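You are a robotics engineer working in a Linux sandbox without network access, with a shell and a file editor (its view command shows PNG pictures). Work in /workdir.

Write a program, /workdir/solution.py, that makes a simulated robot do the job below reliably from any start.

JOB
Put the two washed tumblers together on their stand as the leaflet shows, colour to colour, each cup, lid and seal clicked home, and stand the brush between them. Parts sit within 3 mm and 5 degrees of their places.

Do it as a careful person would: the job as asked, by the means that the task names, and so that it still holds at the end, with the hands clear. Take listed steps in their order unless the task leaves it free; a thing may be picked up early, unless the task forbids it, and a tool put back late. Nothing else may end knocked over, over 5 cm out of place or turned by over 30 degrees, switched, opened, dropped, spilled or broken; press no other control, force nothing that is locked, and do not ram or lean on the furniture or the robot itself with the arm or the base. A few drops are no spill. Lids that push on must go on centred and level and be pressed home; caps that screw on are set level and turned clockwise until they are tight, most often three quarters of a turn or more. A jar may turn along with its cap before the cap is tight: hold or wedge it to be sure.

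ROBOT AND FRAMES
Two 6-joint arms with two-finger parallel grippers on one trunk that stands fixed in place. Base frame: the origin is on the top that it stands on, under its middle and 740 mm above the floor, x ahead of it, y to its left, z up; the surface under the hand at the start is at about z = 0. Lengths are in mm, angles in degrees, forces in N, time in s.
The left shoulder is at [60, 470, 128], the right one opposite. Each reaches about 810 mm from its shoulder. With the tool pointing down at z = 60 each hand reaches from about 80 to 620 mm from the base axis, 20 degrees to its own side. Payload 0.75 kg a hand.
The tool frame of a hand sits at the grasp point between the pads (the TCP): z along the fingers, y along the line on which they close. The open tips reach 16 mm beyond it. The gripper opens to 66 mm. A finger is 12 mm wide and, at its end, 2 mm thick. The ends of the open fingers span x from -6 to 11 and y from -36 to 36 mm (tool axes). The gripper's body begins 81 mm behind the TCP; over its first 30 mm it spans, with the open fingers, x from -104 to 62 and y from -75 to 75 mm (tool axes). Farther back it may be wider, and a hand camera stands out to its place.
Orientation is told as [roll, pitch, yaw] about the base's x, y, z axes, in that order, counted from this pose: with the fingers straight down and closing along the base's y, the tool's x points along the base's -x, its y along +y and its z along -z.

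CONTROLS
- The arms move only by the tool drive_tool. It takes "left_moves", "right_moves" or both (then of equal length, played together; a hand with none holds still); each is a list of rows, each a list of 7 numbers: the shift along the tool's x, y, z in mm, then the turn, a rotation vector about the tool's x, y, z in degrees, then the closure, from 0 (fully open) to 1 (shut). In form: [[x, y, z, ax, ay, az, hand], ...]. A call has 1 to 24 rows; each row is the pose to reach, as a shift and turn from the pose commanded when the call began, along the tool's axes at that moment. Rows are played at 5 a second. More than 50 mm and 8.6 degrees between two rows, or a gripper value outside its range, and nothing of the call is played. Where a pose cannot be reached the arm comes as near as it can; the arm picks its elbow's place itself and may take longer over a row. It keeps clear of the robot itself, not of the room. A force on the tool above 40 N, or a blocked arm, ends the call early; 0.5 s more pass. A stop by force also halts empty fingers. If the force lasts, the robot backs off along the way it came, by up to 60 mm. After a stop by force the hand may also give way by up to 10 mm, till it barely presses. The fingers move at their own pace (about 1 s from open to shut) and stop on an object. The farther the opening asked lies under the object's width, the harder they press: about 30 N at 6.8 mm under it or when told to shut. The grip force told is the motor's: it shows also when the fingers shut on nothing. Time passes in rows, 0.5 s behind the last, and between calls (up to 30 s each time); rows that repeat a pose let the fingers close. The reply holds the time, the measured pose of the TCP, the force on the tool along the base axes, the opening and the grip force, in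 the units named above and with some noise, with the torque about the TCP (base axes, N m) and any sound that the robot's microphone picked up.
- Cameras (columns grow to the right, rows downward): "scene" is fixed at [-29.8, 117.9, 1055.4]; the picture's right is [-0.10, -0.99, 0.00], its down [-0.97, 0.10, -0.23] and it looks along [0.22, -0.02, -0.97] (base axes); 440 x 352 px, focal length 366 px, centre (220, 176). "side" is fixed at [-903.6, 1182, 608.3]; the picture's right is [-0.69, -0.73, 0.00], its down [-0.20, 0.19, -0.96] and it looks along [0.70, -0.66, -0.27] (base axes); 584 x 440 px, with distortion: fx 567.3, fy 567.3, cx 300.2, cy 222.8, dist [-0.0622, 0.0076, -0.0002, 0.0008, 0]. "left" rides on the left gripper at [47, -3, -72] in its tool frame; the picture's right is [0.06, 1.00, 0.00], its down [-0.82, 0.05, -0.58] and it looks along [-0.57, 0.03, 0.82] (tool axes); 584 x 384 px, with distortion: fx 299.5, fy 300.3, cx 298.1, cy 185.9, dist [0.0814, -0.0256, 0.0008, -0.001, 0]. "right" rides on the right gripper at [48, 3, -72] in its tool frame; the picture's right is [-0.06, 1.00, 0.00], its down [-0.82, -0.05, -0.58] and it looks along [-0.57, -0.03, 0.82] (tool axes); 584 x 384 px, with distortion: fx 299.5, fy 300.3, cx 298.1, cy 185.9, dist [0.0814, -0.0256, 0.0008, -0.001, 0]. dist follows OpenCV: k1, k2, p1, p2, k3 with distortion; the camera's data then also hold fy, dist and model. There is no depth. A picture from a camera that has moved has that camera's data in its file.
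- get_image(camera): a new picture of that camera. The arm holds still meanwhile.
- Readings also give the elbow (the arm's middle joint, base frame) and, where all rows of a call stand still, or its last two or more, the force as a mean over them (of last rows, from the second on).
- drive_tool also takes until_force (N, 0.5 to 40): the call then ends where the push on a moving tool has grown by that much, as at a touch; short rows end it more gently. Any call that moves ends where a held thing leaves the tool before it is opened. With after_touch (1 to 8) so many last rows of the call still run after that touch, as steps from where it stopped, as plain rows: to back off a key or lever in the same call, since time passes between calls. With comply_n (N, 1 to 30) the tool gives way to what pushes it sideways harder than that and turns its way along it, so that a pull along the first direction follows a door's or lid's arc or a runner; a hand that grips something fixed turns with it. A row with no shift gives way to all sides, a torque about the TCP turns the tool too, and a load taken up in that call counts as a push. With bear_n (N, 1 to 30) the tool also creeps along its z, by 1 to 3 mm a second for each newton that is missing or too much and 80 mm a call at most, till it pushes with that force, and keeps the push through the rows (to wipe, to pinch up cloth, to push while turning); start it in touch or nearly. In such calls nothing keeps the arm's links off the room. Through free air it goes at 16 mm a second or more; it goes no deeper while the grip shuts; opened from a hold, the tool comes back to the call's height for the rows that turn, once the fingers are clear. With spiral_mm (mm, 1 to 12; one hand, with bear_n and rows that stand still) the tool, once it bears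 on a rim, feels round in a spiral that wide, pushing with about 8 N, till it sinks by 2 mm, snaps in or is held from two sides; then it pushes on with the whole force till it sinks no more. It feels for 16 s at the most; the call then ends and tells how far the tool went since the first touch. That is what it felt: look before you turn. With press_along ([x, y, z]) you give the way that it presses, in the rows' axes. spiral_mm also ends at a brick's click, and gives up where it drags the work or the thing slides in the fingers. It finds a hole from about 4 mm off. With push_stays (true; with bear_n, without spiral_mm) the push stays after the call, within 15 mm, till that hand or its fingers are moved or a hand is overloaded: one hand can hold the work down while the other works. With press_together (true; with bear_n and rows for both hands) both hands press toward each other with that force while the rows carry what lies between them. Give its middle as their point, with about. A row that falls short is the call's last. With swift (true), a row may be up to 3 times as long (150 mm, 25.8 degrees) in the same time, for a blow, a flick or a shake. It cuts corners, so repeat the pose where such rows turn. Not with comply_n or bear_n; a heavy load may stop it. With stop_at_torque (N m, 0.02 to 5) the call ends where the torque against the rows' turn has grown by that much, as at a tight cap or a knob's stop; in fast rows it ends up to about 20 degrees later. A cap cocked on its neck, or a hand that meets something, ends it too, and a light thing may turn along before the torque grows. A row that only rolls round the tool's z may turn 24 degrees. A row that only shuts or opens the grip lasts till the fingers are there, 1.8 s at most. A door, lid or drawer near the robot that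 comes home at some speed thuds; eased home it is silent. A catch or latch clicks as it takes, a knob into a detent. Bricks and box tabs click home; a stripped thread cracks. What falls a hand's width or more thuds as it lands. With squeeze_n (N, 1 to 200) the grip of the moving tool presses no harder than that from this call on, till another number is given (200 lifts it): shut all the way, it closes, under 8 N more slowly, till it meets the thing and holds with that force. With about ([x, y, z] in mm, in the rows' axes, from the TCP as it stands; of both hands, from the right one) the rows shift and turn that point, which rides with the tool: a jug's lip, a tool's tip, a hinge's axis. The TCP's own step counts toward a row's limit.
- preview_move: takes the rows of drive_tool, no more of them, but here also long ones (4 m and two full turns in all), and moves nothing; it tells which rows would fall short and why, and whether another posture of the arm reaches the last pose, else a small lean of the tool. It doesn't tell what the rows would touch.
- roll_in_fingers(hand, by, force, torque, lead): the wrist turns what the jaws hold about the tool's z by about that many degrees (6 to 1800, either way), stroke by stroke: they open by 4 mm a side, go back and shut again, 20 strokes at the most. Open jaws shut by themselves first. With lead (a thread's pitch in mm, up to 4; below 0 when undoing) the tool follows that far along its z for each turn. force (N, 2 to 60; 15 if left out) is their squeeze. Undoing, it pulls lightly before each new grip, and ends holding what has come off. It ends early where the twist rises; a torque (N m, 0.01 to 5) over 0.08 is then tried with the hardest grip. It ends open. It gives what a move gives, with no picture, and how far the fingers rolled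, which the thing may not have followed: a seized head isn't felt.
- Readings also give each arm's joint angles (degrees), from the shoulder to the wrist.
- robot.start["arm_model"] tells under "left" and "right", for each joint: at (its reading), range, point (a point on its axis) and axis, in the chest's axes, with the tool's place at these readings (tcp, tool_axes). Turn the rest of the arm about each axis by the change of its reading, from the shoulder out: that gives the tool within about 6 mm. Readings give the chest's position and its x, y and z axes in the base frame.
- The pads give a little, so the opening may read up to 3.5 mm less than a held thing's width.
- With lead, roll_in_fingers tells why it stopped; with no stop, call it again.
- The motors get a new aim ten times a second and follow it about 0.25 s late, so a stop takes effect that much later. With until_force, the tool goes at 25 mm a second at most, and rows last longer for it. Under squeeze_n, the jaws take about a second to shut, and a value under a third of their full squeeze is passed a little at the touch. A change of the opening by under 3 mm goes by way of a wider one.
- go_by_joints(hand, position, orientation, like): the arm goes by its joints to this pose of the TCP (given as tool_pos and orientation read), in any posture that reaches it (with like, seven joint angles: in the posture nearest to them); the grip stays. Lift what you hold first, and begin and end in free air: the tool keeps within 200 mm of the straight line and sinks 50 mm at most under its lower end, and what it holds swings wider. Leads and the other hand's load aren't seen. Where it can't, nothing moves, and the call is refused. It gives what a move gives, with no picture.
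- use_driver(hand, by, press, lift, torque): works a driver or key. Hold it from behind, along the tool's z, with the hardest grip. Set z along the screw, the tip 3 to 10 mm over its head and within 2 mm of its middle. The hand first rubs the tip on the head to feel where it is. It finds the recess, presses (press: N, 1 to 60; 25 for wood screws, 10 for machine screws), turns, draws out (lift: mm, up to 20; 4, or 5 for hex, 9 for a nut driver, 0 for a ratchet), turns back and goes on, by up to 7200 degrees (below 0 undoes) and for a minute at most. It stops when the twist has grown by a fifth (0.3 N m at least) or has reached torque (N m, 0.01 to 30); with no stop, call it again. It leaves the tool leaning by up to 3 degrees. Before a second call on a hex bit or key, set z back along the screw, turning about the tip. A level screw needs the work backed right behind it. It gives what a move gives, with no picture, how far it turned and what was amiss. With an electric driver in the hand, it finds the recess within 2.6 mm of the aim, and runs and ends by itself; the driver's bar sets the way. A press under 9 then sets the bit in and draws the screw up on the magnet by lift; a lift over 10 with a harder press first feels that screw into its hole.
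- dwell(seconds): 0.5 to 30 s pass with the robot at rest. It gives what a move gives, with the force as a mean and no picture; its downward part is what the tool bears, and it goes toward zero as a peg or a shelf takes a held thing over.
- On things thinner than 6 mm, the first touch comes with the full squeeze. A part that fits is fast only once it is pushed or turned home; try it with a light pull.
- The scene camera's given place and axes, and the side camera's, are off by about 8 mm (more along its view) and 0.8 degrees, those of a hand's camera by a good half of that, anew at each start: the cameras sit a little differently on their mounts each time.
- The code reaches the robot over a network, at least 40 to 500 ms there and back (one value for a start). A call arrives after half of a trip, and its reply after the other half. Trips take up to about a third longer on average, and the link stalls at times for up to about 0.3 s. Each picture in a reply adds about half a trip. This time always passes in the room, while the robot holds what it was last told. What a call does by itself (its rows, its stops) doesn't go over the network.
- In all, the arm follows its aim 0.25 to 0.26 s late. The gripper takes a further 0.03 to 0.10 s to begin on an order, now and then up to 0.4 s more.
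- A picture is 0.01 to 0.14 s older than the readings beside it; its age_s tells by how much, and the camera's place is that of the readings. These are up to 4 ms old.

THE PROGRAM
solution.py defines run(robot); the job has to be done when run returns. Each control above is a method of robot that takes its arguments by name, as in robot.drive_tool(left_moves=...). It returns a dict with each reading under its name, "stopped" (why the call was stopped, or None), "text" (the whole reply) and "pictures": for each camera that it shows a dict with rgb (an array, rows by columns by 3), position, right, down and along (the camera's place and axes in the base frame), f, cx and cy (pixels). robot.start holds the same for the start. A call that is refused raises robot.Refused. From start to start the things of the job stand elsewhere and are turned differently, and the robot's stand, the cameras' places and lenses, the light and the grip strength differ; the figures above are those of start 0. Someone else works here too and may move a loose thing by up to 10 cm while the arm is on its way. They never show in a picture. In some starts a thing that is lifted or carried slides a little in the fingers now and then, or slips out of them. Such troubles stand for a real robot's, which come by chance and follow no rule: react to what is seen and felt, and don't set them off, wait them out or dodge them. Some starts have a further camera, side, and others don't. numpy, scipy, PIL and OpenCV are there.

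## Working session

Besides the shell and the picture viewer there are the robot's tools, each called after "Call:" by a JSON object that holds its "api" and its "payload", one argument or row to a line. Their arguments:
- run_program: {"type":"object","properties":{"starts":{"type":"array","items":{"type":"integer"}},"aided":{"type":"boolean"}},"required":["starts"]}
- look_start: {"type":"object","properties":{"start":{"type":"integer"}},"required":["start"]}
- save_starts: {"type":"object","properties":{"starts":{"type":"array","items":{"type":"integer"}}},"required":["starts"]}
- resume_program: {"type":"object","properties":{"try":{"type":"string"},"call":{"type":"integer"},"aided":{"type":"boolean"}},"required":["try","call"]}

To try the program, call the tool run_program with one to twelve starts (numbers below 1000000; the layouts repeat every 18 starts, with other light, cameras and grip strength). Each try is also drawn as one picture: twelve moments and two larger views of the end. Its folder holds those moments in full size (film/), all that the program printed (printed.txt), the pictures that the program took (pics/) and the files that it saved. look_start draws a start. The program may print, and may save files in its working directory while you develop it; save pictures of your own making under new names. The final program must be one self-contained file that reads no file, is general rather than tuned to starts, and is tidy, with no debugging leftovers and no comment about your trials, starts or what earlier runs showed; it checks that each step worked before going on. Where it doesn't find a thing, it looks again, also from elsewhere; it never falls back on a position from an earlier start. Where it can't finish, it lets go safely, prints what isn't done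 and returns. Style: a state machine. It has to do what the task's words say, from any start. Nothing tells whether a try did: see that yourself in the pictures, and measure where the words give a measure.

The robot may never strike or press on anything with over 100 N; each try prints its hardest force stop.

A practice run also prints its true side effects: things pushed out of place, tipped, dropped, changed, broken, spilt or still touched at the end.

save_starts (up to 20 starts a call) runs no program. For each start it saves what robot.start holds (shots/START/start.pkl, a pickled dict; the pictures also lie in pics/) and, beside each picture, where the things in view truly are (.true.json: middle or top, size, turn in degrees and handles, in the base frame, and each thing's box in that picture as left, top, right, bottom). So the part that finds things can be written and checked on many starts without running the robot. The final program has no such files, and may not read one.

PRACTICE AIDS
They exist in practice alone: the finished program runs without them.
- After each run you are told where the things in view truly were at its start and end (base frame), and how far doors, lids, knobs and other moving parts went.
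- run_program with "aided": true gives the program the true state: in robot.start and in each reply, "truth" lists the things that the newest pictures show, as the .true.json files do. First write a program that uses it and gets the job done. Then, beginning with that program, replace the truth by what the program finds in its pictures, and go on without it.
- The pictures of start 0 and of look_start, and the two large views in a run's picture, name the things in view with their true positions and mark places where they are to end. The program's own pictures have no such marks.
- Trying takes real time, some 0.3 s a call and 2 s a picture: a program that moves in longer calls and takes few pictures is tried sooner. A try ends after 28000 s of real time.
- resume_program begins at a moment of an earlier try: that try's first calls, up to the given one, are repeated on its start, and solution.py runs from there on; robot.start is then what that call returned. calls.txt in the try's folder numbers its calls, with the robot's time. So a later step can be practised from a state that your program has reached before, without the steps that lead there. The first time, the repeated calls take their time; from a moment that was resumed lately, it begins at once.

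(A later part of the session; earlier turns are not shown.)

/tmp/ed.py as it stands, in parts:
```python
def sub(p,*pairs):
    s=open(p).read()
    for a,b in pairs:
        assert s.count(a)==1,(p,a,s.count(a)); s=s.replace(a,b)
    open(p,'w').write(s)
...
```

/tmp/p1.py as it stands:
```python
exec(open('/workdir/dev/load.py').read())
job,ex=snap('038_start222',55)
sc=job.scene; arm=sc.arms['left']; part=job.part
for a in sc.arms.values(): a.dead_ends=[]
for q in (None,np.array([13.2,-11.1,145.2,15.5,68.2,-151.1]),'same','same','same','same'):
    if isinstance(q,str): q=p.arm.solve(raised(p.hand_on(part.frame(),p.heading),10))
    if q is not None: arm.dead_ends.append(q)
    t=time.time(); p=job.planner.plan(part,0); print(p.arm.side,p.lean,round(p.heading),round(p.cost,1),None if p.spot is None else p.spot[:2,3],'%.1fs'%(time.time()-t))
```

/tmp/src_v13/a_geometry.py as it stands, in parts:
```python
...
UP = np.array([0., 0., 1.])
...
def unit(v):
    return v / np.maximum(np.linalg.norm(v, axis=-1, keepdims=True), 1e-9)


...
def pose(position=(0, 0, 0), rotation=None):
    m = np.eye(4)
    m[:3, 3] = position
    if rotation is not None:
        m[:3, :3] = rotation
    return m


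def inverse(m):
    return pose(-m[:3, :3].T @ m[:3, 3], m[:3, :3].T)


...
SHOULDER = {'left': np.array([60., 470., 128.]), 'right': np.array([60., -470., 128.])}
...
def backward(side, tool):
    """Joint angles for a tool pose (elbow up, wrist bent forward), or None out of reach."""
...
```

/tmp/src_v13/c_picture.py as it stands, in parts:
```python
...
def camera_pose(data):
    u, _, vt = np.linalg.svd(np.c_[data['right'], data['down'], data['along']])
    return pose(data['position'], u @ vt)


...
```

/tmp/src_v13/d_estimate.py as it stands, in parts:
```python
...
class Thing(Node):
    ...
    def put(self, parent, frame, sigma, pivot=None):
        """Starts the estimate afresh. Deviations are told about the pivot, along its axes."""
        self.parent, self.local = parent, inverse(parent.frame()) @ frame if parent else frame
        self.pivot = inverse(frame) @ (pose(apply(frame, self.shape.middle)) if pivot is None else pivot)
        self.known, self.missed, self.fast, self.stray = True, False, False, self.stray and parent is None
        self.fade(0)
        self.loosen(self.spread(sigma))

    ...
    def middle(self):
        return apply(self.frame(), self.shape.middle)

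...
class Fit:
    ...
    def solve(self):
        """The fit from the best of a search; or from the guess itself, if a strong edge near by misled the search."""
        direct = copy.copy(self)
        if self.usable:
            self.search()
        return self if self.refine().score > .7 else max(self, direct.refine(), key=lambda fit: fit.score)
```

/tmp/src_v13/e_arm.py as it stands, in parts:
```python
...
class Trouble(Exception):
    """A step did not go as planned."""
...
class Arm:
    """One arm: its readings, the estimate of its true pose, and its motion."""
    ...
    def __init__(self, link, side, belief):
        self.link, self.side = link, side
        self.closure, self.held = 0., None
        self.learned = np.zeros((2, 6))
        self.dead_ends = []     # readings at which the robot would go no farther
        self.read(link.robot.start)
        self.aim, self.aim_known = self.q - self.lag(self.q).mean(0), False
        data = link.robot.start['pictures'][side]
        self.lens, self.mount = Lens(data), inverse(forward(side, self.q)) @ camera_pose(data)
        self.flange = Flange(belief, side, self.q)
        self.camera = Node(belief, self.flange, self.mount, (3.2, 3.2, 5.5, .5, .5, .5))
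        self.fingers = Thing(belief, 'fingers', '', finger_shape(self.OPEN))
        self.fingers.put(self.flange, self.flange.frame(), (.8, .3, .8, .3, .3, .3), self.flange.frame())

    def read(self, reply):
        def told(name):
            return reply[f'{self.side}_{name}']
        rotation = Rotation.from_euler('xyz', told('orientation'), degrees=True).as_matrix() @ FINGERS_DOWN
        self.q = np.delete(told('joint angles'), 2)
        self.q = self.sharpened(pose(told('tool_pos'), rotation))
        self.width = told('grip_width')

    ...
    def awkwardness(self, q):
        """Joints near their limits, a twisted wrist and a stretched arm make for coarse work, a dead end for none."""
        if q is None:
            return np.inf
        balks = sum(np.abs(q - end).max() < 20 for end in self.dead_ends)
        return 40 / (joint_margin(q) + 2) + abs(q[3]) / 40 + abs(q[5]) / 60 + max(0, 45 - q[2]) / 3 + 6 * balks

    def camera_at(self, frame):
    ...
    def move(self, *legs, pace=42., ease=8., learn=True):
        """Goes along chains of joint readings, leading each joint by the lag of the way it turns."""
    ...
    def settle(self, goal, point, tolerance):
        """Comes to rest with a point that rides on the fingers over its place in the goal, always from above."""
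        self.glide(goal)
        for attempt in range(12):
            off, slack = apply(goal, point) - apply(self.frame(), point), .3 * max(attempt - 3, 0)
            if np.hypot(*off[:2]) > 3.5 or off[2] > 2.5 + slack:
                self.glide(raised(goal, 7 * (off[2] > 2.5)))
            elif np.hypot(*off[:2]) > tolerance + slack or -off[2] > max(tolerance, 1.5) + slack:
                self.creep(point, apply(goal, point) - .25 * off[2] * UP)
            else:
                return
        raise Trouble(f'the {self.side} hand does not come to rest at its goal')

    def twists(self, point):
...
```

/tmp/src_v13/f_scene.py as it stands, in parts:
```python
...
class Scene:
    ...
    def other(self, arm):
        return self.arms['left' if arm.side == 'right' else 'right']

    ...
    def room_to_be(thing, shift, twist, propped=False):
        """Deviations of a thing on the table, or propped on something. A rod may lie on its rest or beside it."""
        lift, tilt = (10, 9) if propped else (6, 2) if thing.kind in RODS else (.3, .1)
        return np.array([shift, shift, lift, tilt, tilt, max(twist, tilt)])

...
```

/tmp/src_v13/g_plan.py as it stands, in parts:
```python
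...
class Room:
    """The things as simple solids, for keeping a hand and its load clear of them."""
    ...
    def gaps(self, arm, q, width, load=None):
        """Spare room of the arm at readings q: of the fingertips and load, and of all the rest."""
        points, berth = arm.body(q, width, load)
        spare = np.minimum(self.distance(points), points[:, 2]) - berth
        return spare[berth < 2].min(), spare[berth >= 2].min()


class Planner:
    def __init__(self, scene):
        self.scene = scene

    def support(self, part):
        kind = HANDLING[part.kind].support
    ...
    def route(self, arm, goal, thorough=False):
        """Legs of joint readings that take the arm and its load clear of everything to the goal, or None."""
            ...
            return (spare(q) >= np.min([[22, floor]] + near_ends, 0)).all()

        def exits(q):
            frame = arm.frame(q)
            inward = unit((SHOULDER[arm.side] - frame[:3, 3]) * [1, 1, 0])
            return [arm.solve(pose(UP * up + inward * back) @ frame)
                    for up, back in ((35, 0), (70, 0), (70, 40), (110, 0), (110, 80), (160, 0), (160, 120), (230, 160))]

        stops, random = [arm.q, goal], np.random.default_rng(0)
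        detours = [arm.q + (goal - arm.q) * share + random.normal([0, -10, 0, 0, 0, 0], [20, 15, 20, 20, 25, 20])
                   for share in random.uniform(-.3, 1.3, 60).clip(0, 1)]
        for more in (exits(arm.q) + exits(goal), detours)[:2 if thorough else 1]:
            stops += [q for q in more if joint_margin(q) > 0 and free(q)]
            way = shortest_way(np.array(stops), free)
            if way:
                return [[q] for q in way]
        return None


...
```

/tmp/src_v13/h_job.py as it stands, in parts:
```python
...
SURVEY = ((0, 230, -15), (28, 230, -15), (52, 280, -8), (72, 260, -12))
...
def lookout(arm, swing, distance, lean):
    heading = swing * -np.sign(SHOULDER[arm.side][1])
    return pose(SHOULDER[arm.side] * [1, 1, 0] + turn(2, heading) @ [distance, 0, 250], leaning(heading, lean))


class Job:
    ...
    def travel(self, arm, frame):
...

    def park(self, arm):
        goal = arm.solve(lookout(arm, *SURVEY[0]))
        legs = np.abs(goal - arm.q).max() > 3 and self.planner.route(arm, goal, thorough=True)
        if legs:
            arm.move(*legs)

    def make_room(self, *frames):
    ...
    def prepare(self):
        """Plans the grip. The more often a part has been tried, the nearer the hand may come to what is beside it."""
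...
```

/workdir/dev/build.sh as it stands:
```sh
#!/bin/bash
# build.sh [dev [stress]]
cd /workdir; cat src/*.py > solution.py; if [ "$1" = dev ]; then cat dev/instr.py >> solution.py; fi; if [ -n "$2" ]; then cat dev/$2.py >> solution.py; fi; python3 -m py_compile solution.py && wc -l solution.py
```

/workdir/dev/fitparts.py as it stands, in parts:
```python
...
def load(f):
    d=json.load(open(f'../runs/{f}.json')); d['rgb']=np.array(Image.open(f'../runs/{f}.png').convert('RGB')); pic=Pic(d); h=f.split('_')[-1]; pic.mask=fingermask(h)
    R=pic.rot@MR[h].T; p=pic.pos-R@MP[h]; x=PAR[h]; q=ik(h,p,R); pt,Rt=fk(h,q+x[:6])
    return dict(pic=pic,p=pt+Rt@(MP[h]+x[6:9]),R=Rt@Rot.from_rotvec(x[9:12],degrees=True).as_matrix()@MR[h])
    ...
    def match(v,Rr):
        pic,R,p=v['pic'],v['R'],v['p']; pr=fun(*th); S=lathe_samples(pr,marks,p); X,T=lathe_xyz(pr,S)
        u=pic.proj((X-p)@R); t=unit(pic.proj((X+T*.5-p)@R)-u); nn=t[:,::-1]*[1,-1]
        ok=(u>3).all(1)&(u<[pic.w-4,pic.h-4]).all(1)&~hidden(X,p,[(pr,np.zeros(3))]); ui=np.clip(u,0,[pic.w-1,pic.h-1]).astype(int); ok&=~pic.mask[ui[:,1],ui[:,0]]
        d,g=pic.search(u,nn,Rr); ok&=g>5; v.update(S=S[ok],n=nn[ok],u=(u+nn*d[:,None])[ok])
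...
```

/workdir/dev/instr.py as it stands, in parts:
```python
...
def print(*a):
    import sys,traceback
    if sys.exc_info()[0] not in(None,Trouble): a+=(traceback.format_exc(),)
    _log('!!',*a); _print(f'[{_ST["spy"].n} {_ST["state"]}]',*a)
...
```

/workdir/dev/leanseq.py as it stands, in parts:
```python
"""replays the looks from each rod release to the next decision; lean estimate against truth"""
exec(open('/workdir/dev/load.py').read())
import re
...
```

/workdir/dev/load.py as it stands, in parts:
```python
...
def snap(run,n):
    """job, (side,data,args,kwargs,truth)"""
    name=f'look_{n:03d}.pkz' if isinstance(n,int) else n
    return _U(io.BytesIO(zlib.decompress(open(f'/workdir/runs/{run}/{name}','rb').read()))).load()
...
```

View /workdir/runs/041_start239/film.png

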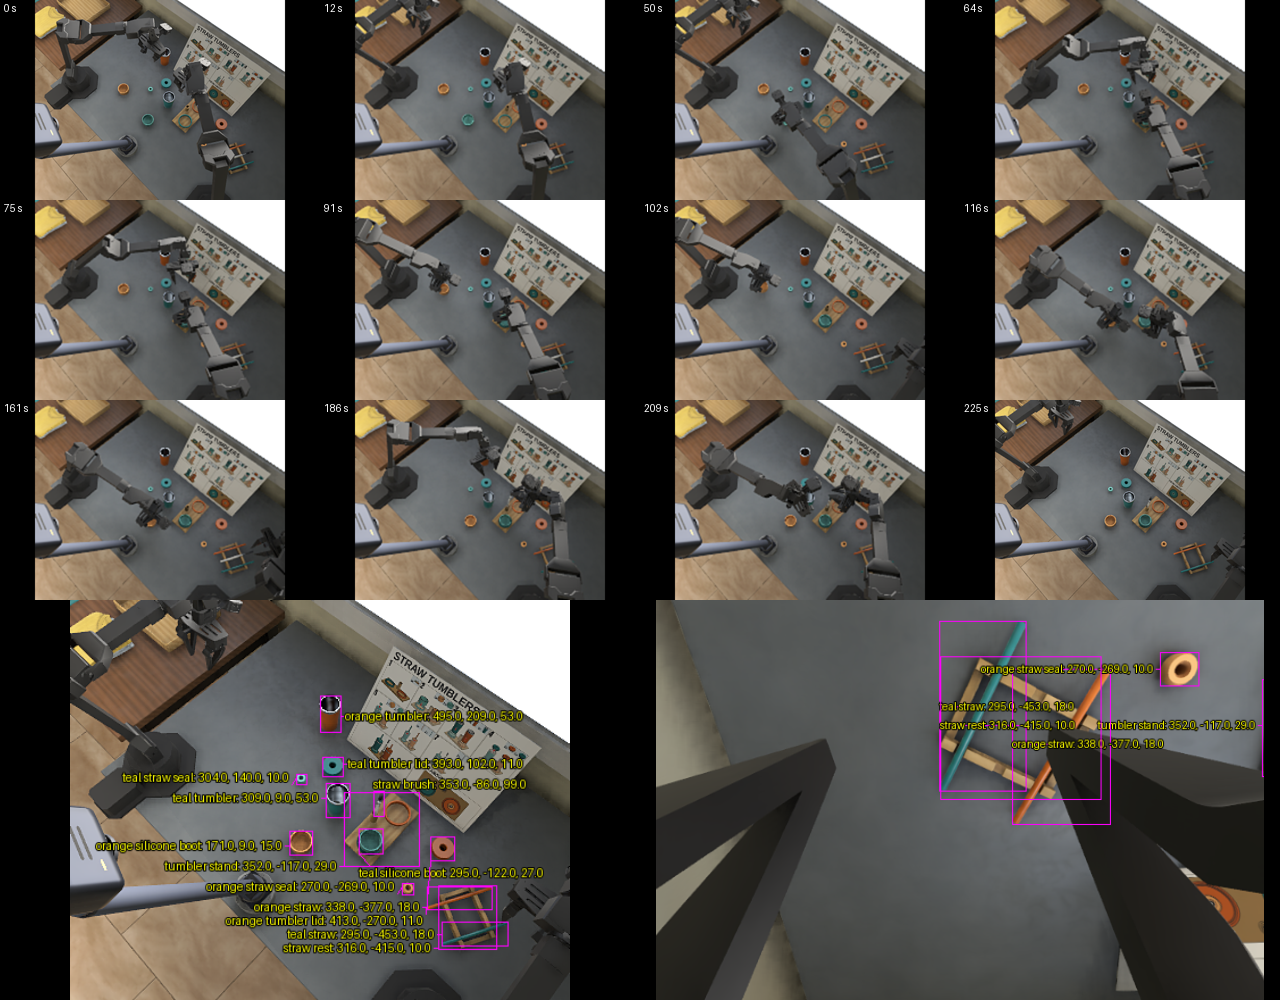

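```bash
cd /workdir && for d in runs/*_start*; do n=${d##*start}; if [ $((n%18)) = 5 ] && ls $d/look_012.pkz >/dev/null 2>&1; then echo $d; fi; done; sed -n 1,140p src/f_scene.py | grep -n "def \|class " ; grep -n "class Leaflet" -A75 src/f_scene.py | grep -n -A16 "def distance"
```

```text
runs/023_start23
runs/024_start41
runs/025_start59
runs/026_start59
runs/027_start59
runs/028_start59
runs/029_start77
runs/030_start95
runs/034_start131
10:def clusters(points, radius, most):
21:def streaks(points, most):
42:class Leaflet:
48:    def __init__(self):
51:    def weigh(self, picture, view):
65:    def face(self, foot=(-12, 0)):
69:    def distance(self, points):
76:class Shot:
84:class Scene:
87:    def __init__(self, link):
97:    def present(self):
100:    def other(self, arm):
103:    def view(self, arm, frame=None, other_frame=None, without=None):
111:    def shoot(self, arm, data=None):
116:    def recall(self, shot):
121:    def look(self, arm):
125:    def study(self, shot, wanted, least=KEPT):
28:69-    def distance(self, points):
29-70-        x, y, z = apply(inverse(self.frame), points).T
30-71-        before = (z * self.BACK - x * self.HEIGHT) / np.hypot(self.BACK, self.HEIGHT)
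31-72-        return np.max([before - 5, np.abs(y) - self.HALF - 12, z - self.HEIGHT], 0)
32-73-
33-74-
34-75-@dataclass
35-76-class Shot:
36-77-    """A hand's picture, both arms' readings at that moment, and the things confirmed in it so far."""
37-78-    arm: Arm
38-79-    data: dict
39-80-    readings: dict
40-81-    seen: set
41-82-
42-83-
43-84-class Scene:
44-85-    """Finds the things in the hands' pictures and keeps track of them."""
```

```bash
cd /workdir && grep -n "choose\|approach\|look 2[0-9] \|look 1[0-9] " runs/034_start131/log.txt | head -24 | cut -c1-170; cat > /tmp/p2.py <<'E'
exec(open('/workdir/dev/load.py').read())
job,ex=snap('034_start131',int(sys.argv[1]))
sc=job.scene; P=job.planner
for a in sc.arms.values(): a.dead_ends=[]; a.held=None; a.width=66.
for t in sc.things: print(t.name,t.middle(),t.parent and t.parent.name if hasattr(t.parent,'name') else t.parent)
def setq(side,pic):
    d=json.load(open(f'/workdir/runs/041_start239/pics/{pic}_{side}.json')); a=sc.arms[side]
    a.q=backward(side,camera_pose(d)@inverse(a.mount)); print(side,a.q,a.frame()[:3,3])
setq('left','090'); setq('right','089')
b=sc.parts['boot','orange']; b.put(None,pose((171,9,0)),sc.room_to_be(b,1,1))
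L,R=sc.arms['left'],sc.arms['right']
def test():
    room=Room(sc,other=(R,R.q)); print('gaps here',room.gaps(L,L.q,66))
    g=L.solve(lookout(L,*SURVEY[0])); print('goal',g,room.gaps(L,g,66))
    t=time.time(); r=P.route(L,g,True); print('route',r,time.time()-t)
    frame=L.frame(); inward=unit((SHOULDER['left']-frame[:3,3])*[1,1,0])
    for up,back in ((35, 0), (70, 0), (70, 40), (110, 0), (110, 80), (160, 0), (160, 120), (230, 160)):
        q=L.solve(pose(UP*up+inward*back)@frame); print(up,back,q,q is not None and room.gaps(L,q,66))
test()
R.q=R.solve(lookout(R,*SURVEY[0])); test()
E
OMP_NUM_THREADS=1 python3 /tmp/p2.py 20
```

```text
15:    look 10 right 0.5s osea:93[2,2,-1] tstr:96[3,1,1] ostr:100[3,1,0] bru:100[3,1,1]
20:  [18 t29] choose teal boot 
22:  [18 t29] approach teal boot right lean 10 tips 17 cost 3 spot None
23:    look 11 right 0.2s tboo:97[-1,1,0] oboo:90[-3,2,0] tsea:96[-1,3,-1]
32:    look 12 left 0.4s sta:79[0,3,6] tboo:64[0,3,1] tcup:80[0,3,0] olid:78[2,2,0] osea:67[2,2,-1] bru:79[3,2,0]
33:    look 13 right 0.3s sta:78[0,3,6] tboo:96[0,2,1] tcup:96[-1,3,0] ocup:100[-2,5,0] tlid:98[-1,3,0]
35:    look 14 left 0.4s sta:75[0,3,6] tboo:67[0,3,1] tcup:84[-1,3,-1] olid:83[2,2,0] bru:100[3,2,0]
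36:    look 15 right 0.3s sta:77[0,3,6] tboo:96[-1,2,1] tcup:96[-1,3,-1] ocup:100[-2,5,0] tlid:100[-1,3,0]
51:    look 16 left 0.3s sta:74[0,3,6] tboo:81[0,3,0] tcup:82[-1,3,-1] olid:79[2,2,0] osea:75[2,2,-1] bru:85[3,2,1]
52:    look 17 right 0.3s sta:75[0,3,6] tboo:96[0,3,0] tcup:98[-1,3,-1] ocup:100[-2,5,0] tlid:92[-1,3,0]
53:  [44 t98] choose teal boot true [-1, 0, 0] home True doubted []
55:  [44 t98] approach orange boot left lean 0 tips 17 cost 9 spot [170.  10.]
56:    look 18 left 0.3s oboo:91[-3,2,0] tcup:92[-1,3,-1] tlid:84[-1,3,0] tsea:87[-2,3,-1]
65:    look 19 right 0.3s sta:82[0,3,6] tboo:97[0,3,0] oboo:90[-1,1,0] tcup:97[-1,3,-1] tsea:84[-2,3,-1]
66:    look 20 left 0.2s oboo:90[-1,1,0]
68:    look 21 right 0.3s sta:80[0,3,6] tboo:97[0,3,0] oboo:94[-1,0,0] tcup:98[-1,3,-1] tsea:89[-2,3,0]
69:    look 22 left 0.2s oboo:88[-1,1,1]
84:    look 23 right 0.2s sta:82[0,3,6] tboo:97[0,3,0] oboo:93[-1,1,0] tcup:97[-1,3,-1] tsea:89[-2,3,0]
85:    look 24 left 0.2s oboo:89[-1,1,0]
86:  [71 t147] choose orange boot 
88:  [72 t155] approach orange boot right lean 0 tips 17 cost 4 spot None
89:    look 25 right 0.2s oboo:96[-1,1,0]
103:    look 26 left 0.5s sta:78[-1,3,6] tboo:79[0,2,0] oboo:74[-1,3,2] tcup:94[-1,3,-1] tlid:73[-2,3,0] olid:93[1,2,0] osea:73[2,2,-1]
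104:    look 27 right 0.3s sta:77[-1,3,6] oboo:95[0,2,1] tcup:94[-1,3,-1] tlid:94[-2,3,0] tsea:93[-2,3,0]
stand [ 351.57 -113.87   34.61] None
teal boot [ 294.97 -120.41   27.02] stand
orange boot [168.8    8.97  31.3 ] fingers
teal cup [308.16  12.    52.42] None
orange cup [493.08 213.79  52.6 ] None
teal lid [391.48 105.34  11.26] None
orange lid [ 415.43 -266.76   11.01] None
teal seal [302.29 142.64   9.49] None
orange seal [ 271.6  -266.81    9.45] None
teal straw [ 296.85 -451.47   19.57] None
orange straw [ 340.67 -375.35   18.34] None
brush [ 335.85 -422.26   19.52] None
left [ 77.22  28.27  80.8    0.33  69.36 -10.18] [169.74   5.9   68.01]
right [ 44.85   3.12 114.21  32.94  59.07 -85.97] [ 254.81 -140.66  114.25]
gaps here (np.float64(22.012957954268902), np.float64(11.078072624604431))
goal [  0.74 -14.37 102.69   0.03 104.99   2.79] (np.float64(103.89248589450408), np.float64(62.00030647269466))
route None 2.1252684593200684
35 0 [ 77.22  26.31  77.09   0.33  75.03 -10.18] (np.float64(57.0130419480601), np.float64(-4.118065702686081))
70 0 [ 77.22  25.02  72.4    0.32  81.03 -10.17] (np.float64(72.75373144891998), np.float64(-5.586082045548956))
70 40 [ 77.22  17.01  84.78   0.33  76.65 -10.18] (np.float64(80.33209785911495), np.float64(25.37928004546785))
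110 0 [ 77.22  24.47  65.61   0.32  88.36 -10.17] (np.float64(83.66861539871256), np.float64(-4.067640960969364))
110 80 [ 77.21   8.11  89.61   0.32  80.73 -10.18] (np.float64(89.31868211907478), np.float64(42.155933660051176))
160 0 [ 77.22  25.61  54.18   0.33  98.65 -10.16] (np.float64(74.00256357509146), np.float64(21.935082947965654))
160 120 [ 77.21  -0.15  90.46   0.32  88.14 -10.17] (np.float64(108.48992981309546), np.float64(63.57885064306828))
230 160 [ 77.21  -6.37  84.05   0.33 100.76 -10.16] (np.float64(134.62796810154907), np.float64(71.23783237155776))
gaps here (np.float64(22.012957954268902), np.float64(39.319982261009955))
goal [  0.74 -14.37 102.69   0.03 104.99   2.79] (np.float64(103.89248589450408), np.float64(62.00030647269466))
route [[array([ 77.22,  25.02,  72.4 ,   0.32,  81.03, -10.17])], [array([  0.74, -14.37, 102.69,   0.03, 104.99,   2.79])]] 0.1381692886352539
35 0 [ 77.22  26.31  77.09   0.33  75.03 -10.18] (np.float64(57.0130419480601), np.float64(42.30598697914458))
70 0 [ 77.22  25.02  72.4    0.32  81.03 -10.17] (np.float64(72.75373144891998), np.float64(42.30590537652104))
70 40 [ 77.22  17.01  84.78   0.33  76.65 -10.18] (np.float64(80.33209785911495), np.float64(34.856364569497856))
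110 0 [ 77.22  24.47  65.61   0.32  88.36 -10.17] (np.float64(83.66861539871256), np.float64(42.30581187794105))
110 80 [ 77.21   8.11  89.61   0.32  80.73 -10.18] (np.float64(89.31868211907478), np.float64(42.155933660051176))
160 0 [ 77.22  25.61  54.18   0.33  98.65 -10.16] (np.float64(83.66847372342882), np.float64(42.30569275431442))
160 120 [ 77.21  -0.15  90.46   0.32  88.14 -10.17] (np.float64(108.48992981309546), np.float64(63.57885064306828))
230 160 [ 77.21  -6.37  84.05   0.33 100.76 -10.16] (np.float64(134.62796810154907), np.float64(71.23783237155776))
```

```bash
cd /workdir && cat > dev/hemmed.py <<'E'
"""for recorded states: can each hand park? hemmed.py runglob stride"""
exec(open('/workdir/dev/load.py').read())
import re
n=bad=both=0; t0=time.time()
for run in sorted(glob.glob('/workdir/runs/'+sys.argv[1])):
    if not os.path.exists(run+'/log.txt'): continue
    state=''; looks=[]
    for l in open(run+'/log.txt'):
        m=re.match(r'  \[\d+ t\d+\] (\w+)',l)
        if m: state=m[1]; first=True
        m=re.match(r'    (?:look|HUNT) (\d+)',l)
        if m and (state in('check','approach') and first or state in('hunt','gauge','inspect')): looks.append((int(m[1]),state)); first=False
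    for k,state in looks[::int(sys.argv[2])]:
        job,ex=snap(os.path.basename(run),k); sc=job.scene; P=Planner(sc); stuck=[]
        for a in sc.arms.values(): a.dead_ends=[]
        for a in sc.arms.values():
            g=a.solve(lookout(a,*SURVEY[0]))
            if np.abs(g-a.q).max()>3 and not P.route(a,g,True): stuck.append(a)
        n+=1
        if stuck:
            bad+=1; a=stuck[0]; o=sc.other(a); gap=Room(sc,other=(o,o.q)).gaps(a,a.q,a.width); o.q=o.solve(lookout(o,*SURVEY[0]))
            print(os.path.basename(run),k,state,[s.side for s in stuck],a.frame()[:3,3],np.round(gap),'after the other has parked:',bool(P.route(a,a.solve(lookout(a,*SURVEY[0])),True)),flush=True)
print(n,'states',bad,'with a hemmed hand','%.0fs'%(time.time()-t0))
E
(OMP_NUM_THREADS=1 timeout 570 python3 dev/hemmed.py '03[45]_*' 1 > /tmp/h1.txt 2>&1 &  OMP_NUM_THREADS=1 timeout 570 python3 dev/hemmed.py '03[0]_*' 1 > /tmp/h2.txt 2>&1; wait); cat /tmp/h1.txt /tmp/h2.txt
```

```text
1160 states 0 with a hemmed hand 159s
339 states 0 with a hemmed hand 47s
```

```bash
cd /workdir && grep -c "come to rest" runs/0[234]*/printed.txt | grep -v ":0"; f=$(grep -l "come to rest" runs/03*/log.txt | tail -1); echo $f; grep -B24 -m1 "come to rest" $f | cut -c1-150
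```

```text
runs/025_start49/printed.txt:1
runs/028_start59/printed.txt:7
runs/030_start88/printed.txt:1
runs/034_start121/printed.txt:1
runs/034_start127/printed.txt:1
runs/035_start132/printed.txt:1
runs/036_start209/printed.txt:1
runs/036_start211/printed.txt:1
runs/037_start213/printed.txt:1
runs/041_start245/printed.txt:2
runs/035_start132/log.txt
      #485 t892 r z26.0 F[0.9, 0.2, 1.5] w27.6 true [305, -397, 19] t90  
      #486 t894 r z24.3 F[-0.6, -1.2, 1.4] w6.3 true [305, -398, 19] t90  
  [486 t894] lift brush pad off [ 0.18 -0.1  -1.92]
      #487 t896 r z56.6 F[1.3, -0.2, -1.5] w6.3 true [306, -397, 51] t90  
  [487 t896] carry brush 
  [490 t910] aim brush 
    look 132 left 0.4s sta:67[0,0,5] tboo:74[1,0,0] oboo:61[0,1,0] tcup:78[1,0,0] ocup:87[0,1,0] tlid:89[0,0,0] olid:94[0,1,1] tsea:100[0,0,0] osea:95
    look 133 right 0.2s ostr:97[-1,1,0]
      #493 t912 r z228.3 F[-0.3, 2.0, -0.5] w6.3 true [250, -53, 152] t1 rel [-1, -1, 53]  
    look 134 left 0.4s sta:72[0,0,5] tboo:72[1,0,0] oboo:63[0,1,0] tcup:73[1,0,0] ocup:89[0,1,0] tlid:88[0,0,0] olid:96[0,1,1] tsea:100[0,0,0] osea:96
    look 135 right 0.2s ostr:92[-1,0,0]
      #496 t916 r z225.2 F[0.3, 2.9, 0.2] w6.3 true [249, -53, 149] t1 rel [-2, -1, 50]  
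      #497 t916 r z225.2 F[0.3, 2.7, 0.1] w6.3 true [249, -53, 149] t1 rel [-2, -1, 50]  
      #498 t918 r z225.2 F[-0.2, 3.0, -0.7] w6.3 true [249, -53, 149] t1 rel [-2, -1, 50]  
      #499 t918 r z225.3 F[0.8, 2.4, 0.7] w6.3 true [249, -53, 149] t1 rel [-2, -1, 50]  
      #500 t919 r z225.3 F[-0.7, 1.9, -0.8] w6.3 true [249, -53, 149] t1 rel [-2, -1, 50]  
      #501 t920 r z225.3 F[0.6, 2.5, -0.9] w6.3 true [249, -53, 149] t1 rel [-2, -1, 50]  
      #502 t921 r z225.4 F[-0.5, 1.5, -0.5] w6.3 true [249, -53, 149] t1 rel [-2, -1, 50]  
      #503 t922 r z225.4 F[0.9, 1.9, 0.6] w6.3 true [249, -53, 149] t1 rel [-2, -1, 50]  
      #504 t923 r z225.5 F[0.0, 2.1, 0.3] w6.3 true [249, -53, 149] t1 rel [-2, -1, 50]  
      #505 t924 r z225.4 F[-0.4, 1.0, -0.3] w6.3 true [249, -53, 149] t1 rel [-2, -1, 50]  
      #506 t925 r z225.4 F[0.3, 2.3, 0.6] w6.3 true [249, -53, 149] t1 rel [-2, -1, 50]  
      #507 t926 r z225.5 F[0.3, 1.3, -0.3] w6.3 true [249, -53, 149] t1 rel [-2, -1, 50]  
      #508 t927 r z225.5 F[0.3, 2.1, 1.4] w6.3 true [249, -53, 149] t1 rel [-2, -1, 50]  
!! aim (brush): the right hand does not come to rest at its goal
```

```bash
cd /workdir && for r in 034_start121 034_start127 030_start88 028_start59; do echo == $r; grep -B17 -m1 "come to rest" runs/$r/log.txt | cut -c1-130; done; grep "come to rest" runs/0{28_start59,36_start209,36_start211,37_start213}/printed.txt
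```

```text
== 034_start121
    look 36 left 0.3s ocup:92[3,0,0] osea:97[4,-1,-1] tstr:86[4,-1,0] ostr:98[4,0,0] bru:80[4,0,0]
      #127 t204 l z147.8 F[3.3, -5.8, -0.9] w57.1 true [303, -146, 100] t0 rel [2, 1, 31]  
    look 37 right 0.3s sta:86[3,1,5] tboo:79[2,1,0] oboo:89[3,1,0] tcup:90[2,1,0] ocup:99[3,0,1] olid:98[4,0,0] osea:94[4,-1,-1]
    look 38 left 0.3s ocup:95[2,0,0] osea:90[4,-1,-1] tstr:88[4,-1,-1] ostr:100[4,0,0] bru:83[4,0,0]
      #130 t206 l z143.4 F[2.4, -5.6, -0.6] w57.1 true [302, -145, 96] t0 rel [1, 2, 27]  
      #131 t207 l z153.3 F[-0.1, 0.1, -2.6] w57.1 true [300, -148, 106] t0 rel [-1, -1, 37]  
      #132 t208 l z144.8 F[1.7, -4.1, -0.7] w57.1 true [300, -148, 97] t1 rel [-1, -1, 28]  
      #133 t208 l z145.2 F[1.2, -3.1, -1.0] w57.1 true [298, -148, 98] t1 rel [-3, -1, 29]  
      #134 t210 l z145.3 F[0.0, -1.1, -2.6] w57.1 true [299, -147, 98] t0 rel [-2, 0, 29]  
      #135 t210 l z146.1 F[1.2, -2.1, -0.1] w57.1 true [299, -148, 99] t0 rel [-2, -1, 30]  
      #136 t211 l z146.3 F[2.2, -4.4, -1.0] w57.1 true [299, -149, 99] t1 rel [-2, -2, 30]  
      #137 t212 l z146.5 F[1.3, -4.5, -1.3] w57.1 true [299, -149, 99] t1 rel [-2, -2, 30]  
      #138 t213 l z146.6 F[2.2, -4.2, -1.8] w57.1 true [299, -148, 99] t1 rel [-2, -1, 30]  
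      #139 t214 l z146.7 F[1.8, -3.9, 0.5] w57.1 true [299, -148, 99] t1 rel [-2, -1, 30]  
      #140 t214 l z146.8 F[1.2, -4.6, -2.3] w57.1 true [299, -148, 99] t1 rel [-2, -1, 30]  
      #141 t216 l z142.7 F[0.7, -0.6, -3.0] w57.1 true [298, -146, 95] t1 rel [-3, 1, 26]  
      #142 t217 l z157.5 F[-0.5, 0.5, -2.5] w57.1 true [299, -148, 110] t1 rel [-2, -1, 41]  
!! aim (orange cup): the left hand does not come to rest at its goal
== 034_start127
      #338 t586 l z303.4 F[-1.9, 0.4, -1.5] w66.0 true [315, 113, 237] t1  
      #339 t588 l z188.7 F[1.3, 0.2, 1.7] w66.0 true [315, 113, 236] t1  
    look 73 left 0.3s sta:78[4,3,5] tboo:83[4,3,0] oboo:83[4,3,0] tcup:90[4,3,-1] ocup:86[4,3,0] tlid:92[4,3,0] olid:89[4,3,0] tse
    look 74 right 0.2s 
      #342 t591 r z306.4 F[2.3, 5.5, 0.9] w6.7 true [315, 114, 234] t0 rel [0, 1, 128]  
      #343 t592 r z303.6 F[3.1, 5.2, 1.6] w6.7 true [316, 111, 231] t1 rel [1, -2, 125]  
      #344 t594 r z312.1 F[-1.9, -3.8, -1.1] w6.7 true [314, 113, 239] t1 rel [-1, 0, 133]  
      #345 t595 r z302.8 F[0.7, 0.4, 0.6] w6.7 true [314, 114, 230] t1 rel [-1, 1, 124]  
      #346 t597 r z316.6 F[1.7, 2.7, 0.5] w6.7 true [314, 112, 244] t0 rel [-1, -1, 138]  
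      #347 t598 r z307.5 F[3.0, 5.1, 1.7] w6.7 true [315, 112, 235] t0 rel [0, -1, 129]  
      #348 t600 r z309.1 F[2.6, 3.2, 1.1] w6.7 true [315, 114, 236] t0 rel [0, 1, 130]  
      #349 t601 r z303.0 F[2.7, 4.4, 0.9] w6.7 true [315, 113, 230] t0 rel [0, 0, 124]  
      #350 t603 r z312.9 F[-2.7, -3.6, -1.8] w6.7 true [314, 113, 240] t0 rel [-1, 0, 134]  
      #351 t604 r z301.5 F[0.5, 0.4, 1.6] w6.7 true [316, 114, 228] t0 rel [1, 1, 122]  
      #352 t606 r z311.3 F[-2.4, -4.4, -1.5] w6.7 true [314, 113, 238] t0 rel [-1, 0, 132]  
      #353 t607 r z301.3 F[0.8, 0.1, 1.6] w6.7 true [315, 114, 228] t1 rel [0, 1, 122]  
      #354 t609 r z316.9 F[1.1, 1.3, -0.3] w6.7 true [318, 112, 244] t0 rel [3, -1, 138]  
!! aim (teal straw): the right hand does not come to rest at its goal
== 030_start88
    look 57 left 0.4s tlid:87[-6,-1,0] tsea:95[-6,0,0] osea:98[-6,-1,-1] tstr:81[-6,-2,0] ostr:100[-6,-1,0] bru:87[-6,-1,-1]
      #259 t366 l z165.9 F[1.2, 0.4, 1.6] w25.5 true [322, -42, 147] t1 rel [-1, 0, 11]  
    look 58 right 0.6s sta:85[-7,-1,5] tboo:76[-6,-1,0] oboo:77[-7,0,-1] tcup:89[-6,-1,-1] ocup:86[-7,0,-1] tlid:88[-6,-1,0] olid:
    look 59 left 0.3s tlid:90[-6,-1,0] tsea:94[-7,0,0] osea:98[-6,-1,-1] ostr:100[-7,-1,0] bru:86[-6,-1,-1]
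      #262 t369 l z163.6 F[1.9, -3.7, -0.3] w25.5 true [324, -41, 145] t1 rel [1, 1, 9]  
      #263 t370 l z175.8 F[0.2, 0.5, -2.1] w25.5 true [321, -42, 157] t1 rel [-2, 0, 21]  
      #264 t371 l z174.1 F[1.4, -3.8, 1.5] w25.5 true [323, -43, 155] t0 rel [0, -1, 19]  
      #265 t372 l z172.6 F[1.7, -3.3, 0.0] w25.5 true [323, -43, 154] t0 rel [0, -1, 18]  
      #266 t372 l z172.5 F[1.8, -4.3, 1.4] w25.5 true [323, -43, 154] t0 rel [0, -1, 18]  
      #267 t373 l z172.5 F[2.1, -3.8, -0.4] w25.5 true [323, -43, 154] t0 rel [0, -1, 18]  
      #268 t374 l z172.6 F[1.3, -2.1, 0.6] w25.5 true [323, -43, 154] t0 rel [0, -1, 18]  
      #269 t375 l z171.6 F[2.1, -3.6, 0.0] w25.5 true [323, -43, 153] t0 rel [0, -1, 17]  
      #270 t376 l z171.5 F[2.1, -4.1, 0.5] w25.5 true [323, -43, 153] t0 rel [0, -1, 17]  
      #271 t376 l z170.1 F[0.6, -4.4, 1.9] w25.5 true [323, -43, 152] t0 rel [0, -1, 16]  
      #272 t377 l z170.1 F[2.2, -4.5, 0.4] w25.5 true [323, -43, 152] t0 rel [0, -1, 16]  
      #273 t378 l z170.1 F[0.6, -4.5, 0.1] w25.5 true [323, -42, 152] t0 rel [0, 0, 16]  
      #274 t379 l z170.0 F[1.3, -2.3, -0.4] w25.5 true [323, -43, 151] t0 rel [0, -1, 15]  
!! aim (teal seal): the left hand does not come to rest at its goal
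== 028_start59
  [63 t889] approach orange straw left lean 70 tips 158 cost 51 spot [191.99 206.03]
    look 34 left 0.3s ostr:98[0,4,1]
  [66 t912] grasp orange straw 
      #67 t914 l z32.5 F[0.0, -0.9, 0.8] w17.6 true [482, -123, 4] t90  
      #68 t915 l z20.9 F[-3.4, 5.2, 7.3] w17.6 true [482, -123, 4] t90  
      #69 t916 l z20.9 F[-5.9, 7.9, 8.9] w17.6 true [482, -123, 4] t90  
      #70 t917 l z20.9 F[-5.8, 6.5, 8.2] w17.6 true [482, -123, 4] t90  
      #71 t918 l z20.9 F[-5.7, 7.0, 7.5] w17.6 true [482, -123, 4] t90  
      #72 t919 l z20.9 F[-5.1, 6.4, 8.4] w17.6 true [482, -123, 4] t90  
      #73 t920 l z20.9 F[-6.3, 8.0, 8.2] w17.6 true [482, -123, 4] t90  
      #74 t920 l z20.9 F[-5.0, 6.6, 6.7] w17.4 true [482, -123, 4] t90  
      #75 t921 l z20.9 F[-2.8, 4.1, 8.3] w17.4 true [482, -123, 4] t90  
      #76 t922 l z20.9 F[-3.9, 4.3, 9.4] w17.4 true [482, -123, 4] t90  
      #77 t923 l z20.9 F[-3.4, 4.8, 9.4] w17.4 true [482, -123, 4] t90  
      #78 t924 l z20.9 F[-3.6, 3.9, 8.8] w17.4 true [482, -123, 4] t90  
      #79 t924 l z20.9 F[-3.9, 4.4, 8.9] w17.2 true [482, -123, 4] t90  
      #80 t925 l z20.9 F[-2.8, 4.4, 7.2] w17.4 true [482, -123, 4] t90  
!! grasp (orange straw): the left hand does not come to rest at its goal
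runs/028_start59/printed.txt:[80 grasp] grasp (orange straw): the left hand does not come to rest at its goal
runs/028_start59/printed.txt:[111 grasp] grasp (orange straw): the left hand does not come to rest at its goal
runs/028_start59/printed.txt:[136 grasp] grasp (orange straw): the left hand does not come to rest at its goal
runs/028_start59/printed.txt:[161 grasp] grasp (orange straw): the left hand does not come to rest at its goal
runs/028_start59/printed.txt:[236 grasp] grasp (orange straw): the left hand does not come to rest at its goal
runs/028_start59/printed.txt:[269 grasp] grasp (orange straw): the left hand does not come to rest at its goal
runs/028_start59/printed.txt:[295 grasp] grasp (orange straw): the left hand does not come to rest at its goal
runs/036_start209/printed.txt:aim (orange lid): the right hand does not come to rest at its goal
runs/036_start211/printed.txt:aim (teal lid): the left hand does not come to rest at its goal
runs/037_start213/printed.txt:grasp (teal cup): the right hand does not come to rest at its goal
```

```bash
cd /workdir && python3 - <<'E'
exec(open('dev/ed.py').read())
sub('src/h_job.py',
("""    def park(self, arm):
        goal = arm.solve(lookout(arm, *SURVEY[0]))
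        legs = np.abs(goal - arm.q).max() > 3 and self.planner.route(arm, goal, thorough=True)
        if legs:
            arm.move(*legs)
""",'''    def park(self, arm, patient=True):
        """Takes a hand out of the way. If the other hand hems it in, that one goes first."""
        goal = arm.solve(lookout(arm, *SURVEY[0]))
        if np.abs(goal - arm.q).max() < 3:
            return
        if legs := self.planner.route(arm, goal, thorough=True):
            arm.move(*legs)
        elif patient:
            self.park(self.scene.other(arm), False)
            self.park(arm, False)
'''))
sub('src/g_plan.py',
("""        self.scene = scene

    def support""","""        self.scene, self.random = scene, np.random.default_rng(0)

    def support"""),
("""        stops, random = [arm.q, goal], np.random.default_rng(0)
        detours = [arm.q + (goal - arm.q) * share + random.normal([0, -10, 0, 0, 0, 0], [20, 15, 20, 20, 25, 20])
                   for share in random.uniform(-.3, 1.3, 60).clip(0, 1)]
""","""        stops, strays = [arm.q, goal], self.random.normal([0, -10, 0, 0, 0, 0], [20, 15, 20, 20, 25, 20], (80, 6))
        detours = [arm.q + (goal - arm.q) * np.clip(share, 0, 1) + stray * min(size, 1)
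                   for stray, (share, size) in zip(strays, self.random.uniform([-.4, .1], [1.4, 1.5], (80, 2)))]
"""))
sub('src/e_arm.py',
("# readings at which the robot would go no farther","# readings at which it would go no farther, or not come to rest"),
("+ 6 * balks\n","+ 3 * balks ** 2\n"),
("""                return
        raise Trouble(f'the {self.side} hand does not come to rest at its goal')""","""                return
        self.dead_ends.append(self.q)
        raise Trouble(f'the {self.side} hand does not come to rest at its goal')"""))
E
awk 'length>120' src/*.py
cat >> /tmp/p2.py <<'E'
setq('right','089'); P=job.planner=Planner(sc); g=L.solve(lookout(L,*SURVEY[0]))
t=time.time(); print('route alone',[bool(P.route(L,g,True)) for _ in range(10)],time.time()-t)
def mv(a,*legs): a.q=legs[-1][-1]; print(a.side,'moves in',len(legs),'legs to',a.frame()[:3,3])
Arm.move=mv
P.random=np.random.default_rng(0); job.part=b; job.hover=None
job.prepare(); job.travel(job.arm,job.hover)
E
sed -i 's/P=job.planner$/P=Planner(sc)/' /tmp/p2.py; OMP_NUM_THREADS=1 python3 /tmp/p2.py 20 | tail -7; sed -i 's/sc=job.scene; arm/sc=job.scene; job.planner=Planner(sc); arm/' /tmp/p1.py; OMP_NUM_THREADS=1 python3 /tmp/p1.py
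```

```text
160 120 [ 77.21  -0.15  90.46   0.32  88.14 -10.17] (np.float64(108.48992981309546), np.float64(63.57885064306828))
230 160 [ 77.21  -6.37  84.05   0.33 100.76 -10.16] (np.float64(134.62796810154907), np.float64(71.23783237155776))
right [ 44.85   3.12 114.21  32.94  59.07 -85.97] [ 254.81 -140.66  114.25]
route alone [False, False, True, True, False, False, False, False, False, False] 26.66063666343689
right moves in 2 legs to [ 290.   -470.01  250.  ]
left moves in 2 legs to [289.99 470.   250.01]
right moves in 2 legs to [171.01  12.4   67.8 ]
left 28 89 10.7 None 0.2s
left 28 89 10.7 None 0.2s
left -20 329 9.5 [140. 100.] 3.7s
left -10 -1 10.1 [140. 100.] 3.8s
left -20 284 10.3 [140. 100.] 3.4s
left -20 329 12.5 [140. 100.] 3.7s
```

```bash
cd /workdir && (OMP_NUM_THREADS=1 timeout 560 python3 dev/mock.py 0 1 2 3 4 5 6 7 8 > /tmp/m1.txt 2>&1 & OMP_NUM_THREADS=1 timeout 560 python3 dev/mock.py 9 10 11 12 13 14 15 16 17 > /tmp/m2.txt 2>&1; wait); cat /tmp/m1.txt /tmp/m2.txt | grep -v "^All parts" | sed 's/ tbo.*|//' ; cat /tmp/m1.txt /tmp/m2.txt | grep -c "^All parts"; cp -r src /tmp/src_v14; dev/build.sh; cp solution.py /tmp/solution_v14_clean.py
```

```text
0 sim 463s calls 253 pics 93 cpu 32
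1 sim 461s calls 254 pics 93 cpu 31
2 sim 458s calls 253 pics 93 cpu 30
3 sim 496s calls 269 pics 100 cpu 35
4 sim 492s calls 266 pics 100 cpu 36
5 sim 488s calls 264 pics 100 cpu 35
6 sim 470s calls 256 pics 93 cpu 31
/workdir/src/e_arm.py:20: UserWarning: Gimbal lock detected. Setting third angle to zero since it is not possible to uniquely determine all angles.
  reply = getattr(self.robot, control)(**arguments)
7 sim 548s calls 289 pics 107 cpu 39
8 sim 490s calls 266 pics 100 cpu 33
9 sim 483s calls 268 pics 100 cpu 36
/workdir/src/e_arm.py:20: UserWarning: Gimbal lock detected. Setting third angle to zero since it is not possible to uniquely determine all angles.
  reply = getattr(self.robot, control)(**arguments)
10 sim 463s calls 252 pics 93 cpu 29
11 sim 451s calls 249 pics 93 cpu 32
12 sim 446s calls 249 pics 93 cpu 30
13 sim 462s calls 254 pics 93 cpu 31
14 sim 456s calls 253 pics 93 cpu 28
15 sim 506s calls 272 pics 100 cpu 35
16 sim 465s calls 255 pics 93 cpu 31
17 sim 445s calls 251 pics 93 cpu 28
18
2382 solution.py
```

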